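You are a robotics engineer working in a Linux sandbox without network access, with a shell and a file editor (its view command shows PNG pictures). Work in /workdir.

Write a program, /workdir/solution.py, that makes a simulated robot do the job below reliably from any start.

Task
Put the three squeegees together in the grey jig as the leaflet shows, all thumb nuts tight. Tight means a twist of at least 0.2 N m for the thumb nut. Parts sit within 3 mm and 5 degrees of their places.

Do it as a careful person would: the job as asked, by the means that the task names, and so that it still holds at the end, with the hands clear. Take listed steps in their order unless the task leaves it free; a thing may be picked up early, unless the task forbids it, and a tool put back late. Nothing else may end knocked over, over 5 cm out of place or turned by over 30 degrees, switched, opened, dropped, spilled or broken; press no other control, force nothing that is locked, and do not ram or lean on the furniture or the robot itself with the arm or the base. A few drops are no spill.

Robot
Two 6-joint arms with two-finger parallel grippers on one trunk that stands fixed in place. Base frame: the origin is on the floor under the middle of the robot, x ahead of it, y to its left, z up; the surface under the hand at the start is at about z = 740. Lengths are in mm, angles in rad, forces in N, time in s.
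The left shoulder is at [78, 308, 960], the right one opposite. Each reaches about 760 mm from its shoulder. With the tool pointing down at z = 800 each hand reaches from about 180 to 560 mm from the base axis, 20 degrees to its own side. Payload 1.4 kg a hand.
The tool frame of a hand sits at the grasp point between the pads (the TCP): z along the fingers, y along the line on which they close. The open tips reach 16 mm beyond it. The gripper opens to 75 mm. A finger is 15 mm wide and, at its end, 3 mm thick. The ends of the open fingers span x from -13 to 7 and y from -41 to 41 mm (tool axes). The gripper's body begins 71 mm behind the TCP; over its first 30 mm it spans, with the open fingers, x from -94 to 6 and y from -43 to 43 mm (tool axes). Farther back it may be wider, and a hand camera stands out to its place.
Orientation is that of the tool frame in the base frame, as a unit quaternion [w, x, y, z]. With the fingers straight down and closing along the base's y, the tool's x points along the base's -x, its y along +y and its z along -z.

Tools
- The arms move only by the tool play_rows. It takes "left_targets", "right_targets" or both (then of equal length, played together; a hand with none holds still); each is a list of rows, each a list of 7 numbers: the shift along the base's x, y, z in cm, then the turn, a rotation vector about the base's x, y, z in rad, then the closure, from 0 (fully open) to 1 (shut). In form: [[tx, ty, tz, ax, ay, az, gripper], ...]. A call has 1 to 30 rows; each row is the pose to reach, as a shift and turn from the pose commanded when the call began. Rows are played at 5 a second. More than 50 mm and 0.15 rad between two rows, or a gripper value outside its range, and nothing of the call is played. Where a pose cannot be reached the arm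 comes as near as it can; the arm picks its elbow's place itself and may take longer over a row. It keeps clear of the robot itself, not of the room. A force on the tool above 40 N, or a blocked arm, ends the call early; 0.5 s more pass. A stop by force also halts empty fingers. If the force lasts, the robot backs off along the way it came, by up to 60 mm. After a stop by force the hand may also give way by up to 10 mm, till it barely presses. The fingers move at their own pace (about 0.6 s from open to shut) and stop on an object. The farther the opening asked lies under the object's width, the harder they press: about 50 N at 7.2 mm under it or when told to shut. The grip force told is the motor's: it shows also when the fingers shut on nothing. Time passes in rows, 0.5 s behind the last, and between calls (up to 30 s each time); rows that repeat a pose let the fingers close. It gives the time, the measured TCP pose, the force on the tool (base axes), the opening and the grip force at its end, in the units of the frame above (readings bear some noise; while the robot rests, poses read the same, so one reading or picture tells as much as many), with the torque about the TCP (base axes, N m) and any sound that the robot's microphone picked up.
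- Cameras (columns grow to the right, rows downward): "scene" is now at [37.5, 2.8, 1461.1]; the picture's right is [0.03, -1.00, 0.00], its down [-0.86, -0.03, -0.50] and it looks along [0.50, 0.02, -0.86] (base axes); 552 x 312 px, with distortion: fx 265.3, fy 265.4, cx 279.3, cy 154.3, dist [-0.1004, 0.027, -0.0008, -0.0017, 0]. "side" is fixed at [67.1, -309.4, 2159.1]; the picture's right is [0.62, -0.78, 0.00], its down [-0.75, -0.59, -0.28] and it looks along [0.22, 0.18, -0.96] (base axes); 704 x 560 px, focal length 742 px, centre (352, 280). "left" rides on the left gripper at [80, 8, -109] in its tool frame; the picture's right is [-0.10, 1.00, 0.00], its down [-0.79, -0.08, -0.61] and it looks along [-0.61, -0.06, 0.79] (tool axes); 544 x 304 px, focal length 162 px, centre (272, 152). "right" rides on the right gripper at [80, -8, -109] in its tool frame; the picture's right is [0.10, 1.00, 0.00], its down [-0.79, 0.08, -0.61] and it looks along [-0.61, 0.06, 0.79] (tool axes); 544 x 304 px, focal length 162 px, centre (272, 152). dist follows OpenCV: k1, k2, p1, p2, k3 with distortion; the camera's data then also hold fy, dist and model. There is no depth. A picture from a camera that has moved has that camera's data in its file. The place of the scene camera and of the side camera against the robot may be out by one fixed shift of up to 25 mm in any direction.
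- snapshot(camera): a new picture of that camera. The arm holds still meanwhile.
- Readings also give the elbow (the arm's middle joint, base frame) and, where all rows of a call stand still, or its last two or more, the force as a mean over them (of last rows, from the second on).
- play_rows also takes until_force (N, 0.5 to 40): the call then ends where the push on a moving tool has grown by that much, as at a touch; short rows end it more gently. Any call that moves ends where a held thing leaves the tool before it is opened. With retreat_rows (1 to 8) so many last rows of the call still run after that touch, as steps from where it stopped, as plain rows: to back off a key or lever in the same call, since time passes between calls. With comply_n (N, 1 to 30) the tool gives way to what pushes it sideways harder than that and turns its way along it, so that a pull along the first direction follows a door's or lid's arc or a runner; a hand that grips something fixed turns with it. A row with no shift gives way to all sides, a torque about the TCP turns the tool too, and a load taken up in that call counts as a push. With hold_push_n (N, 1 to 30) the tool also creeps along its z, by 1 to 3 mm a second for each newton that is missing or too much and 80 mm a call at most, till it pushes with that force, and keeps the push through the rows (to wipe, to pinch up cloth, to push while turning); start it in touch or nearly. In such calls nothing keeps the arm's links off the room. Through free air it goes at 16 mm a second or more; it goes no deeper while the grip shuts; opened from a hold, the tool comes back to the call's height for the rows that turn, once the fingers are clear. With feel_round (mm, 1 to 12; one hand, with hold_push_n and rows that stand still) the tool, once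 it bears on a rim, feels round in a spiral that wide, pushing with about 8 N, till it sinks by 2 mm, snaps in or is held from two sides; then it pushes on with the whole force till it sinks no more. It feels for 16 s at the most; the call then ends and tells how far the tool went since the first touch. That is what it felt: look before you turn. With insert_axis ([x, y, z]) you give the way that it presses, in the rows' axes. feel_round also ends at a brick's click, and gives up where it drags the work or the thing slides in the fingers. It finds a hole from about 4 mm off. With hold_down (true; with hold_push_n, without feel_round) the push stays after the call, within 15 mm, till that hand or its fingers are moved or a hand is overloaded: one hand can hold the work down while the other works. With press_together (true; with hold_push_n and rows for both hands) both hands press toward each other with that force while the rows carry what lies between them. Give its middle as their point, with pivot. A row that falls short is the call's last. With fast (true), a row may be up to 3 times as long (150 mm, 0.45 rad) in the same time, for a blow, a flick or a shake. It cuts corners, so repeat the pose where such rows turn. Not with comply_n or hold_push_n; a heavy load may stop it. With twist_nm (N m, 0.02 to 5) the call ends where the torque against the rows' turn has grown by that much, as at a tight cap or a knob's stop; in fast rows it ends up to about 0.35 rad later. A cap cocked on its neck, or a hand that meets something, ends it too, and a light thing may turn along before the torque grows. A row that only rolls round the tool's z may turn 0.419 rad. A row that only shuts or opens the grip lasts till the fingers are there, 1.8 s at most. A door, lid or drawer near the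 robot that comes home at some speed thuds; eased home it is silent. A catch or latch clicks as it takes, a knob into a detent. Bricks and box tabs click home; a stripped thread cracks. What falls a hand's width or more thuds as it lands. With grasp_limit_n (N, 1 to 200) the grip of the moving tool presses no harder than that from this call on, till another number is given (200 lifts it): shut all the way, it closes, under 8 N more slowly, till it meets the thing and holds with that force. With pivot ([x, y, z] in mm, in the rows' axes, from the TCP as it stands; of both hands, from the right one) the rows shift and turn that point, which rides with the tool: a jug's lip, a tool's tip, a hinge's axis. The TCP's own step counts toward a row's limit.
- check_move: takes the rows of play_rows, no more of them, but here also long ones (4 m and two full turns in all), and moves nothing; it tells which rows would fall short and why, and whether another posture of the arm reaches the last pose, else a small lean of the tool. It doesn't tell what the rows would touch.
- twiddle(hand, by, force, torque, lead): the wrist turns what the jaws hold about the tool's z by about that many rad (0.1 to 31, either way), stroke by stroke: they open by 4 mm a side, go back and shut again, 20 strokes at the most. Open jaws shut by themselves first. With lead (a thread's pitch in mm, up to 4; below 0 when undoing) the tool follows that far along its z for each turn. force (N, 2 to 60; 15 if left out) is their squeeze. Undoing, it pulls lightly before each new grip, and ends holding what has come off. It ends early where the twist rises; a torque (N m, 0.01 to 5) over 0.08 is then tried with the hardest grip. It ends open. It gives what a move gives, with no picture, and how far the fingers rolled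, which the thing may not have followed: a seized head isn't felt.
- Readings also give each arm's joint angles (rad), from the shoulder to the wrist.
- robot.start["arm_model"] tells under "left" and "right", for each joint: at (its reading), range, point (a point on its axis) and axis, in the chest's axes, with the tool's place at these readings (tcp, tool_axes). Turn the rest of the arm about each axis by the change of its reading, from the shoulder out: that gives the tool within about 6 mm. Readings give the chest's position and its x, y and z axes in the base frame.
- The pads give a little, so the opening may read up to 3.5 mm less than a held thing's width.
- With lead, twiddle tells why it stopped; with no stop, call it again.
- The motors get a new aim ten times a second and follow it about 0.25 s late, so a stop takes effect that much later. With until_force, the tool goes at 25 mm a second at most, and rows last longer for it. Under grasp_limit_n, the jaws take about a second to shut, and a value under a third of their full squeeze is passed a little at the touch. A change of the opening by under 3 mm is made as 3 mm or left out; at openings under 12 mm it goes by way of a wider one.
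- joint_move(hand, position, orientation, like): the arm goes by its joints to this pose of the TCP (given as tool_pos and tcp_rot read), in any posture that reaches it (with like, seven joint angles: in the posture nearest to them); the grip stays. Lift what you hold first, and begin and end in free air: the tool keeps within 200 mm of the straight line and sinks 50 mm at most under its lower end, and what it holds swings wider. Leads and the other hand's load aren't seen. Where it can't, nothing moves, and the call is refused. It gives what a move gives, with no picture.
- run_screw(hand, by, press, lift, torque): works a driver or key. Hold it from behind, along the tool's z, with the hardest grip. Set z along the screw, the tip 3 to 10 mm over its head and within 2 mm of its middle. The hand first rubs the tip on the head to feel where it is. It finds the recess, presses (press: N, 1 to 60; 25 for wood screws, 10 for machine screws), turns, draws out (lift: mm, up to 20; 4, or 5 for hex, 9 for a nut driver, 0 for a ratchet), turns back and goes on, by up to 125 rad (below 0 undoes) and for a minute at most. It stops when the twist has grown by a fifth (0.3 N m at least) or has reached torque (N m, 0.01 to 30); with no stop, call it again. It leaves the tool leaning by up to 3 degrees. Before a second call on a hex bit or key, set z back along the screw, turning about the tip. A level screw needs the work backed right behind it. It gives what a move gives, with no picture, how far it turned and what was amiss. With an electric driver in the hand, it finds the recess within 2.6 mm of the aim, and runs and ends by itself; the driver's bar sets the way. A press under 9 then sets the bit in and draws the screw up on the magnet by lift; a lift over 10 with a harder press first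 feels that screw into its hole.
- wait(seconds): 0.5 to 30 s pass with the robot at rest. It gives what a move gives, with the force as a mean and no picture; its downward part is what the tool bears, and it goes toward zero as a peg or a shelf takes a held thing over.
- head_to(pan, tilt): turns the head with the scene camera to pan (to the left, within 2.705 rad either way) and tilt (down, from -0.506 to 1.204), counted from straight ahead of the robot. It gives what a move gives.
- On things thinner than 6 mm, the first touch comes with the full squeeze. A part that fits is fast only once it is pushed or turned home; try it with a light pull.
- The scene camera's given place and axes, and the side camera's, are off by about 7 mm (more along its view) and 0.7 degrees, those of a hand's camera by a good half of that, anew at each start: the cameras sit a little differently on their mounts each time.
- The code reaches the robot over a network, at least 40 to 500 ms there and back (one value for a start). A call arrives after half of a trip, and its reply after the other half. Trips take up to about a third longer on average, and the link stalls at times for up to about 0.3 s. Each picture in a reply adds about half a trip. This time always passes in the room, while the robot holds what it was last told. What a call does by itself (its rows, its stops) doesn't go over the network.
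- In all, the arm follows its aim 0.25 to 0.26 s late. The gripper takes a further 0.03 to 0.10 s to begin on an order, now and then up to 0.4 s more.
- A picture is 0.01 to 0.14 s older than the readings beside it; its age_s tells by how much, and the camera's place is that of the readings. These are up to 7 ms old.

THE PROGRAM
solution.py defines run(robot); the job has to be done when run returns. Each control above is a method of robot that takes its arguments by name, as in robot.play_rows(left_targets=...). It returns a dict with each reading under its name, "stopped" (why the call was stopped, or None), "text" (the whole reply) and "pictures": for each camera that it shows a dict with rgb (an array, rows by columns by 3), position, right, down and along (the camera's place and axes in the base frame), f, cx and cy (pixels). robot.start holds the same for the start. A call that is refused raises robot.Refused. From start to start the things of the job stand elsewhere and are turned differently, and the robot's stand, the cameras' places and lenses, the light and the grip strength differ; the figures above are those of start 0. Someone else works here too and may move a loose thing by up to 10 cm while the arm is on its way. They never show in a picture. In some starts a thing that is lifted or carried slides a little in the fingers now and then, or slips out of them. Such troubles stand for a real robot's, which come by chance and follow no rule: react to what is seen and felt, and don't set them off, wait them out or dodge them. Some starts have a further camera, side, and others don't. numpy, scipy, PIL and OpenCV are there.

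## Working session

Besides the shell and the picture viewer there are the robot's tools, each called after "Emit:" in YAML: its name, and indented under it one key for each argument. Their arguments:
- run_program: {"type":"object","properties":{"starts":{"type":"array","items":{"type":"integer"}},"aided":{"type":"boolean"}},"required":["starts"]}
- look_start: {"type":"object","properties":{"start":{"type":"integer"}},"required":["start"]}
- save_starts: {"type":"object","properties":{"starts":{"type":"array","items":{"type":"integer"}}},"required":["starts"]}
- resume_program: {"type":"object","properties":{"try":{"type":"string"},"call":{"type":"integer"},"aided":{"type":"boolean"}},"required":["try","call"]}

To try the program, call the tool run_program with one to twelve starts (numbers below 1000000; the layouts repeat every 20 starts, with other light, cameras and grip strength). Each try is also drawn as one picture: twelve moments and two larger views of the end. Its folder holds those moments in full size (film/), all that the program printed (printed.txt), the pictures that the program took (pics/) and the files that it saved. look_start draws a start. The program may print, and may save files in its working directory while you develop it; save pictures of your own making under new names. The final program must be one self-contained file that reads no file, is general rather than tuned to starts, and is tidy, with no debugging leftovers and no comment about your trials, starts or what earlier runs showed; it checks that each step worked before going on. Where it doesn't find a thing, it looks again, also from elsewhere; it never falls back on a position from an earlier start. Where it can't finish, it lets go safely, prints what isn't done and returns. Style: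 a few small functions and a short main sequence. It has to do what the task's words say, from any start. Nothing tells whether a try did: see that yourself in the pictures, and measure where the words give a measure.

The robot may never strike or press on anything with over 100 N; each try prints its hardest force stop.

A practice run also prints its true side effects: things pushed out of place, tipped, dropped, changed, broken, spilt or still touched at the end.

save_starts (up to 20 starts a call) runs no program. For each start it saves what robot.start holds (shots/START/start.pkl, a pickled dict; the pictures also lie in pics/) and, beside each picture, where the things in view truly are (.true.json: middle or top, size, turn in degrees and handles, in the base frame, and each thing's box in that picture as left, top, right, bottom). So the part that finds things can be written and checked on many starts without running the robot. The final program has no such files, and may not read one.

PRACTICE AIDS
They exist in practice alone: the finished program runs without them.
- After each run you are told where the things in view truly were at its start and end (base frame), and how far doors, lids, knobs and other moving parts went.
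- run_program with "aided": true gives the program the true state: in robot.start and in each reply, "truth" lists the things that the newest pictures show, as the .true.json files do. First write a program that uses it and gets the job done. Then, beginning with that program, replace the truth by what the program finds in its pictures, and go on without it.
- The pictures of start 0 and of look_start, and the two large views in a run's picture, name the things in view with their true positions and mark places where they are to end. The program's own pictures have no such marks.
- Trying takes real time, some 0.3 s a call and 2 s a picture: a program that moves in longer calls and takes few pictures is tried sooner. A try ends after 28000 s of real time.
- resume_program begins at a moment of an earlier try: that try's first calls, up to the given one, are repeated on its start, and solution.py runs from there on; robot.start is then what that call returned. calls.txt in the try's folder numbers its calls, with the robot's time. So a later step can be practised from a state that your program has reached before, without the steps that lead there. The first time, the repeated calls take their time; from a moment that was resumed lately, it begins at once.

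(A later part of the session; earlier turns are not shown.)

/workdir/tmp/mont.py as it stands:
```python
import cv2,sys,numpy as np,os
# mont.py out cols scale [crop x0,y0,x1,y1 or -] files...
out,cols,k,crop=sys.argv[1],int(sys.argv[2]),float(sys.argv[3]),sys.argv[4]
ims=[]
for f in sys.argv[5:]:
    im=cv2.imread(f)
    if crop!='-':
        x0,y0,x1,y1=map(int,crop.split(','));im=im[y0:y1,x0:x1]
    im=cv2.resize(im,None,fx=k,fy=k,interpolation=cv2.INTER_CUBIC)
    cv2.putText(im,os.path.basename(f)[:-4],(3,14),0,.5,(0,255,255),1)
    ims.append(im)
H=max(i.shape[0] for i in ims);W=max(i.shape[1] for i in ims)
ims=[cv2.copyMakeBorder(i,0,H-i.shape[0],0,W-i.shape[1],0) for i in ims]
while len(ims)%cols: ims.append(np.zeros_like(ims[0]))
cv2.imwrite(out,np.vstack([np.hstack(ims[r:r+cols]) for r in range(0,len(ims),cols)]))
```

View /workdir/start0/pics/000_scene.png

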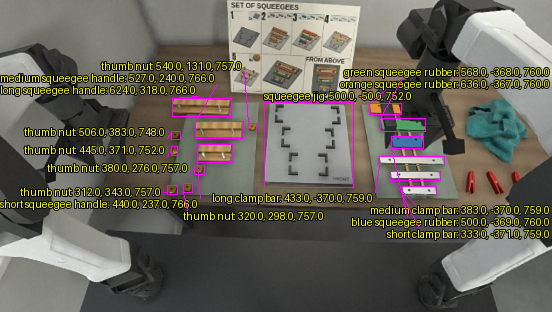

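View /workdir/start0/pics/000_side.png

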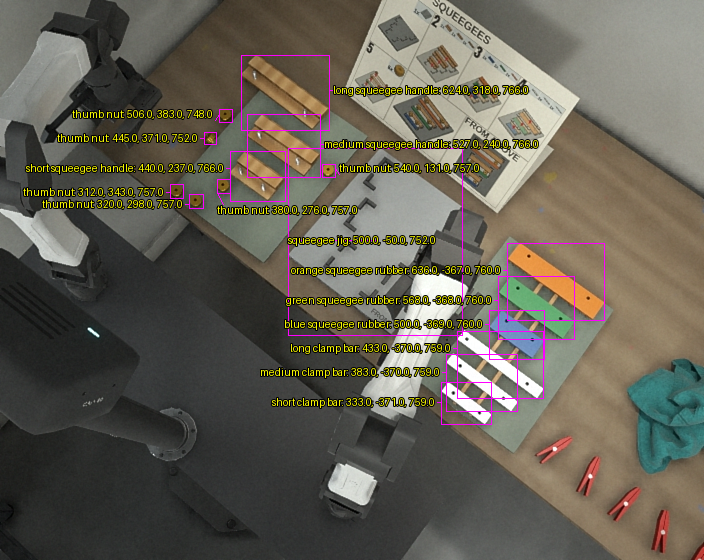

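```bash
cd /workdir; ls runs; ls shots/0 shots/0/pics; python3 -c "
import json;d=json.load(open('shots/0/pics/000_side.true.json'));
for t in (d if isinstance(d,list) else d['things']): print(t)
" | cut -c1-330; ls runs/019_start1; tail -30 runs/019_start1/printed.txt | cut -c1-250
```

```text
002_start1
003_start0
004_start12
004_start19
004_start6
005_start6
006_start6
008_start1
009_start1
010_start1
011_start1
012_start1
013_start1
014_start1
015_start1
016_start1
017_start1
018_start1
019_start1
shots/0:
pics
start.pkl

shots/0/pics:
000_left.json
000_left.png
000_left.true.json
000_right.json
000_right.png
000_right.true.json
000_scene.json
000_scene.png
000_scene.true.json
000_side.json
000_side.png
000_side.true.json
{'name': 'squeegee jig', 'centre': [500.0, -50.0, 752.0], 'size': [260.0, 300.0, 24.0], 'yaw': -90.0, 'tilt': 0, 'foot_top_z': [740.0, 764.0], 'box': [288, 148, 462, 335]}
{'name': 'long squeegee handle', 'centre': [624.0, 318.0, 766.0], 'size': [200.0, 56.0, 34.0], 'yaw': -91.0, 'tilt': 0, 'foot_top_z': [749.0, 783.0], 'box': [241, 55, 329, 130]}
{'name': 'orange squeegee rubber', 'centre': [636.0, -367.0, 760.0], 'size': [200.0, 42.0, 7.0], 'yaw': -89.0, 'tilt': 0, 'foot_top_z': [757.0, 764.0], 'box': [507, 243, 604, 320]}
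{'name': 'long clamp bar', 'centre': [433.0, -370.0, 759.0], 'size': [200.0, 22.0, 5.0], 'yaw': -89.0, 'tilt': 0, 'foot_top_z': [757.0, 762.0], 'box': [457, 331, 543, 398]}
{'name': 'medium squeegee handle', 'centre': [527.0, 240.0, 766.0], 'size': [150.0, 56.0, 34.0], 'yaw': -88.0, 'tilt': 0, 'foot_top_z': [749.0, 783.0], 'box': [247, 114, 320, 177]}
{'name': 'green squeegee rubber', 'centre': [568.0, -368.0, 760.0], 'size': [150.0, 42.0, 7.0], 'yaw': -89.0, 'tilt': 0, 'foot_top_z': [757.0, 764.0], 'box': [498, 276, 574, 339]}
{'name': 'medium clamp bar', 'centre': [383.0, -370.0, 759.0], 'size': [150.0, 22.0, 5.0], 'yaw': -89.0, 'tilt': 0, 'foot_top_z': [757.0, 762.0], 'box': [446, 354, 517, 411]}
{'name': 'short squeegee handle', 'centre': [440.0, 237.0, 766.0], 'size': [100.0, 56.0, 34.0], 'yaw': -88.0, 'tilt': 0, 'foot_top_z': [749.0, 783.0], 'box': [230, 151, 285, 201]}
{'name': 'blue squeegee rubber', 'centre': [500.0, -369.0, 760.0], 'size': [100.0, 42.0, 7.0], 'yaw': -89.0, 'tilt': 0, 'foot_top_z': [757.0, 764.0], 'box': [489, 310, 544, 359]}
{'name': 'short clamp bar', 'centre': [333.0, -371.0, 759.0], 'size': [100.0, 22.0, 5.0], 'yaw': -89.0, 'tilt': 0, 'foot_top_z': [757.0, 762.0], 'box': [441, 382, 491, 424]}
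{'name': 'thumb nut', 'centre': [506.0, 383.0, 748.0], 'size': [26.0, 26.0, 16.0], 'yaw': 176.0, 'tilt': 0, 'foot_top_z': [740.0, 756.0], 'box': [219, 109, 232, 122]}
{'name': 'thumb nut', 'centre': [445.0, 371.0, 752.0], 'size': [26.0, 26.0, 16.0], 'yaw': 81.0, 'tilt': 52, 'foot_top_z': [735.0, 768.0], 'box': [204, 132, 216, 144]}
{'name': 'thumb nut', 'centre': [312.0, 343.0, 757.0], 'size': [26.0, 26.0, 16.0], 'yaw': 95.0, 'tilt': 0, 'foot_top_z': [749.0, 765.0], 'box': [170, 184, 183, 198]}
{'name': 'thumb nut', 'centre': [540.0, 131.0, 757.0], 'size': [26.0, 26.0, 16.0], 'yaw': -157.0, 'tilt': 0, 'foot_top_z': [749.0, 765.0], 'box': [322, 164, 335, 177]}
{'name': 'thumb nut', 'centre': [380.0, 276.0, 757.0], 'size': [26.0, 26.0, 16.0], 'yaw': 171.0, 'tilt': 0, 'foot_top_z': [749.0, 765.0], 'box': [217, 179, 230, 193]}
{'name': 'thumb nut', 'centre': [320.0, 298.0, 757.0], 'size': [26.0, 26.0, 16.0], 'yaw': -5.0, 'tilt': 0, 'foot_top_z': [749.0, 765.0], 'box': [189, 194, 203, 208]}
calls.txt
film
film.png
pics
printed.txt
solution.py
v01_stud_src.png
v02_stud_src2.png
v03_stud_held.png
v04_held.png
v05_jig.png
  loc stud_src 0.84 [-1.50 2.25 5.49 | 0.31 0.42 0.09]
  loc stud_src2 0.85 [0.73 -1.62 -1.07 | 0.04 0.21 -0.03]
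  settle 2 [0.92 -6.93 0.96 | 1.70 -0.11 -0.34]
 down (551.0 298.2 791.5 y-94.9 t-1.0 -19.4) F [0.  0.1 0.4] T [ 0.02  0.03 -0.03] w 18.1 0.2 t 233.7 
 shut (552.0 298.2 791.5 y-95.0 t-0.8 -19.4) F [1.  0.4 3. ] T [-0.05 -0.16  0.02] w 4.6 53.6 t 235.3 
  loc stud_held 0.6 [1.50 -1.48 5.00 | 3.98 3.57 -2.59]
[-1.50 -3.34 -4.36 | -5.04 -3.64 2.28]
  loc held 0.62 [0.21 0.14 0.32 | 1.28 0.11 -0.10]
  loc jig 0.81 [1.63 1.76 1.33 | 0.00 -0.08 0.39]
 (486.6 -21.8 800.2 y-85.6 t-7.0 -24.3) F [ 1.6 -0.9  6.2] T [0.05 0.02 0.04] w 4.6 53.8 t 244.6 
   T long handle [496.0, 42.0, 779.0] -89.0 7
   T jig [398.0, 44.0, 752.0] -91.0 0
shove lean 10 -90
Traceback (most recent call last):
  File "solution.py", line 15, in run
    n='orange rubber';p=apply(r.pose(n),[0,21+14,0]);shove(R,p,p+[-30,0,0]);r.show(n,'green rubber');park(R)
                                                     ~~~~~^^^^^^^^^^^^^^^^^
  File "/workdir/dev/aid.py", line 116, in shove
    print('shove lean',lean,flip);carry(a,up(P[0],40),opening=0);a.go(P[0],pace=8);state(a,' dn')
                                  ~~~~~^^^^^^^^^^^^^^^^^^^^^^^^^
  File "/workdir/dev/aid.py", line 72, in carry
    c=a.tool();a.go(up(c,max(0,h-c[2,3])),up(goal,max(0,h-goal[2,3])),goal,**kw)
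               ~~~~^^^^^^^^^^^^^^^^^^^^^^^^^^^^^^^^^^^^^^^^^^^^^^^^^^^^^^^^^^^^^
  File "/workdir/dev/core.py", line 327, in go
    raise Trouble(f'a place is out of the {self.side} arm\'s reach')
core.Trouble: a place is out of the right arm's reach
```

```bash
cd /workdir; python3 tmp/mont.py tmp/m.png 4 1 60,50,500,230 $(for i in $(seq 0 23); do echo shots/$i/pics/000_scene.png; done); nproc; python3 -c "import cv2,scipy,numpy;print(cv2.__version__,scipy.__version__,numpy.__version__)"
```

```text
2
4.12.0 1.16.1 2.3.5
```

View /workdir/tmp/m.png

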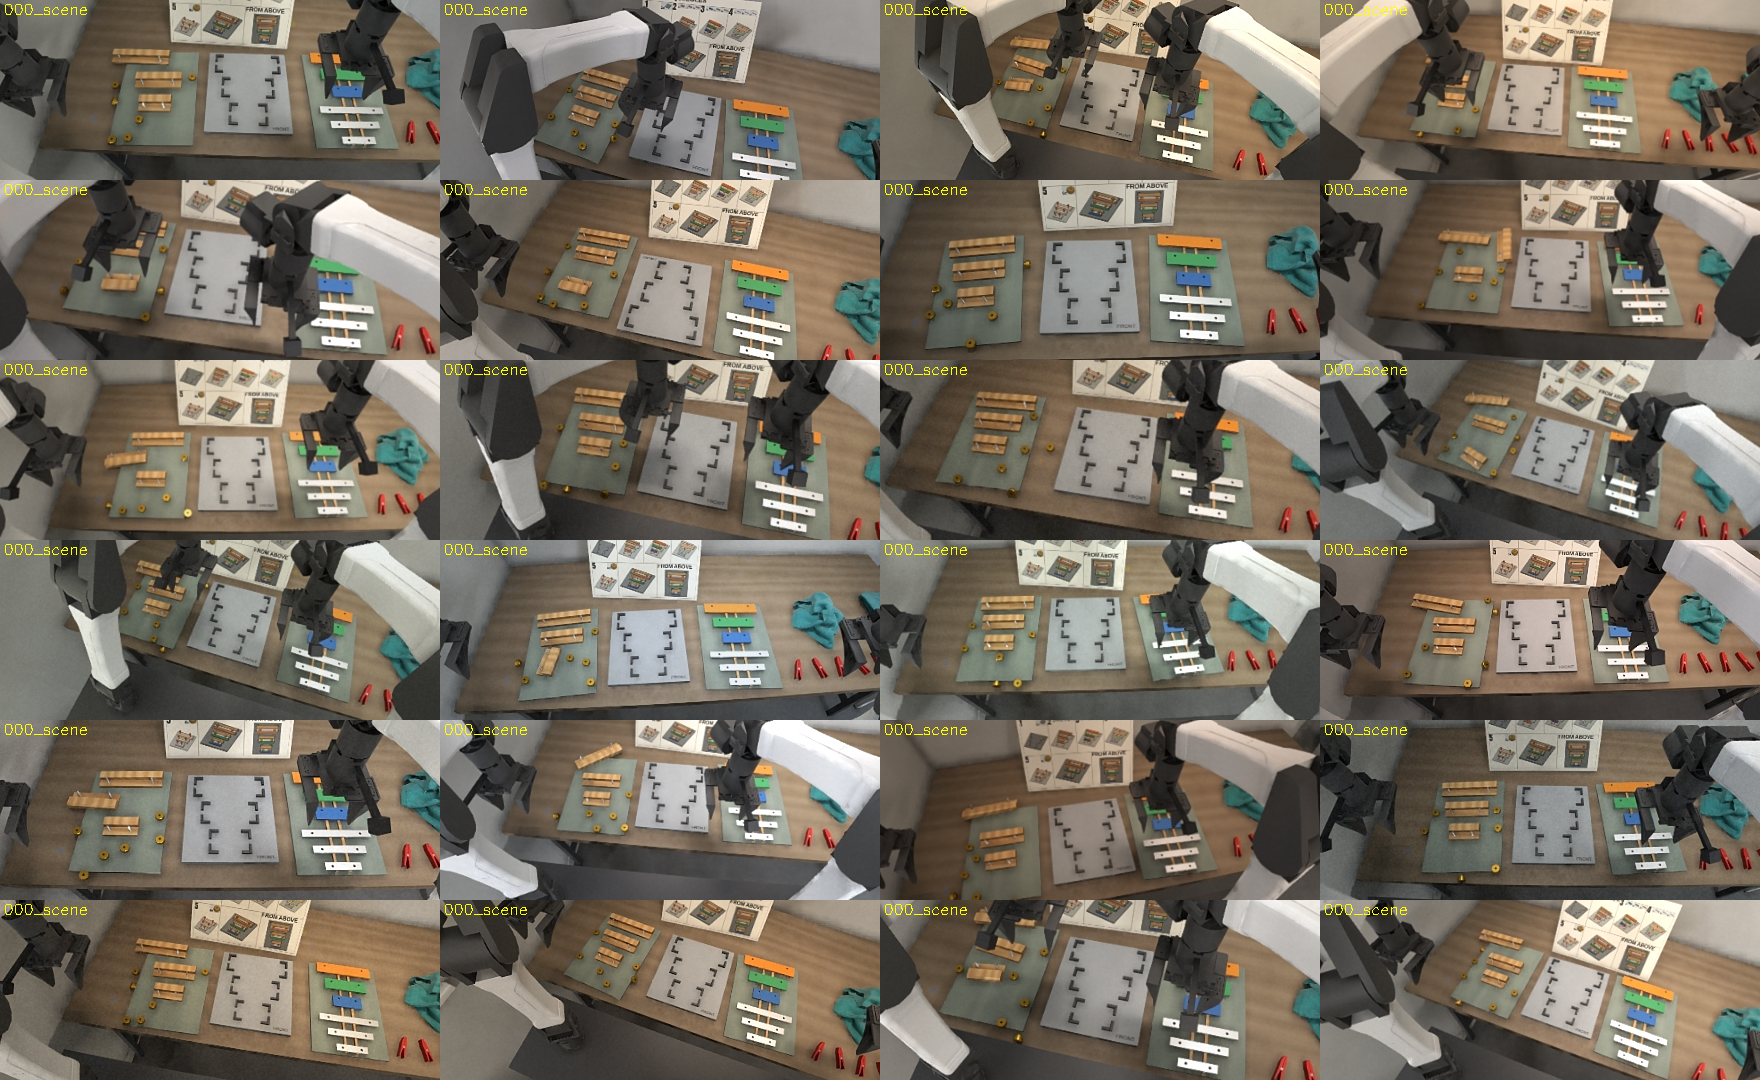

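```bash
mkdir -p /workdir/src; cd /workdir; python3 - <<'E'
import pickle,numpy as np
np.set_printoptions(precision=3,suppress=True)
s=pickle.load(open('shots/0/start.pkl','rb'))
m=s['arm_model']['left']
for k in m: print(k,np.array(m[k]).tolist())
print([k for k in s])
for i in range(0,40,3):
    s=pickle.load(open(f'shots/{i}/start.pkl','rb'));p=s['pictures']['scene']
    print(i,s['chest position'],s['head pan, tilt'],np.round(p['position']),round(p['f']),list(s['pictures']),s['left_tool_pos'],s['right_tool_pos'])
E
cat runs/019_start1/calls.txt | tail -3 | cut -c1-300
```

```text
at [-0.40509, 0.09809, 0.0, 1.80432, 1.23377, 1.58057, -0.4023]
range [[-2.58309, 3.01942], [-1.53589, 2.05949], [0.0, 0.0], [0.03491, 3.05433], [-1.53589, 1.53589], [0.03491, 3.10669], [-2.05949, 2.05949]]
point [[60.0, 300.0, -40.9], [78.4, 307.9, 0.0], [78.4, 307.9, 0.0], [102.1, 318.0, 262.7], [333.0, 417.1, 239.7], [369.7, 432.8, 165.9], [333.4, 417.6, 130.4]]
axis [[0.0, 0.0, -1.0], [-0.3942, 0.919, 0.0], [0.0, 0.0, 0.0], [-0.3942, 0.919, 0.0], [-0.3942, 0.919, 0.0], [0.919, 0.3942, 0.0054], [-0.0011, -0.0111, 0.9999]]
slides [False, False, False, False, False, False, False]
tcp [289.5, 418.9, -0.6]
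tool_axes [[-1.0, -0.003, -0.0012], [-0.003, 0.9999, 0.0111], [0.0011, 0.0111, -0.9999]]
['stopped', 'text', 'clock', 'left_tool_pos', 'left_tcp_rot', 'left_contact_force', 'left_wrist_torque', 'left_grip_width', 'left_gripper_force', 'left_joint angles', 'left_elbow', 'right_tool_pos', 'right_tcp_rot', 'right_contact_force', 'right_wrist_torque', 'right_grip_width', 'right_gripper_force', 'right_joint angles', 'right_elbow', 'chest position', 'chest axes', 'head pan, tilt', 'pictures', 'arm_model']
0 [0.2, 0.2, 960.0] [0.033, 1.044] [  38.    3. 1461.] 265 ['scene', 'right', 'left', 'side'] [289.6, 419.0, 959.5] [324.2, -225.4, 1018.6]
3 [0.1, -0.1, 960.0] [0.094, 1.03] [  38.    8. 1462.] 222 ['scene', 'right', 'left', 'side'] [311.3, 241.3, 1010.6] [284.8, -427.8, 958.6]
6 [-0.0, 0.0, 959.9] [-0.017, 1.042] [  38.   -1. 1461.] 291 ['scene', 'right', 'left', 'side'] [280.6, 433.3, 1002.7] [237.1, -486.6, 995.6]
9 [-0.1, -0.1, 960.1] [0.232, 1.127] [  27.   17. 1454.] 259 ['scene', 'right', 'left', 'side'] [320.0, 94.2, 960.7] [295.4, -154.3, 988.4]
12 [0.2, 0.0, 960.0] [0.312, 1.148] [  24.   23. 1453.] 219 ['scene', 'right', 'left', 'side'] [373.8, 228.2, 960.5] [324.1, -85.0, 960.7]
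15 [0.1, 0.1, 960.0] [-0.035, 1.044] [  38.   -3. 1461.] 241 ['scene', 'right', 'left', 'side'] [284.8, 423.3, 959.4] [287.7, -167.5, 1028.5]
18 [0.0, 0.1, 959.8] [-0.166, 0.988] [  41.  -15. 1466.] 238 ['scene', 'right', 'left', 'side'] [287.6, 418.9, 958.2] [327.4, -220.5, 960.5]
21 [-0.1, 0.1, 960.1] [0.354, 1.169] [  21.   25. 1451.] 213 ['scene', 'right', 'left', 'side'] [253.8, 470.1, 999.3] [268.3, -455.7, 959.4]
24 [-0.3, -0.0, 960.0] [0.126, 1.031] [  38.   11. 1462.] 251 ['scene', 'right', 'left', 'side'] [229.2, 499.5, 960.6] [320.8, -95.4, 960.8]
27 [0.2, -0.1, 960.0] [0.298, 1.049] [  34.   24. 1461.] 235 ['scene', 'right', 'left', 'side'] [272.6, 445.4, 960.7] [248.0, -478.2, 1010.0]
30 [-0.1, 0.3, 959.9] [0.169, 0.969] [  43.   15. 1468.] 224 ['scene', 'right', 'left', 'side'] [310.9, 540.2, 959.2] [272.2, -450.0, 959.2]
33 [0.0, 0.0, 959.7] [0.101, 1.03] [  38.    9. 1462.] 222 ['scene', 'right', 'left', 'side'] [312.4, 117.4, 995.9] [343.0, -192.5, 960.6]
36 [-0.1, 0.1, 960.2] [-0.003, 1.026] [  39.   -0. 1463.] 252 ['scene', 'right', 'left', 'side'] [295.1, 405.8, 984.1] [324.0, -225.5, 960.5]
39 [-0.1, -0.2, 960.0] [-0.016, 1.073] [  35.   -1. 1459.] 283 ['scene', 'right', 'left', 'side'] [301.4, 392.8, 984.7] [364.0, -295.7, 960.6]
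169 247.7 s snapshot
170 252.8 s play_rows
171 254.1 s play_rows
```

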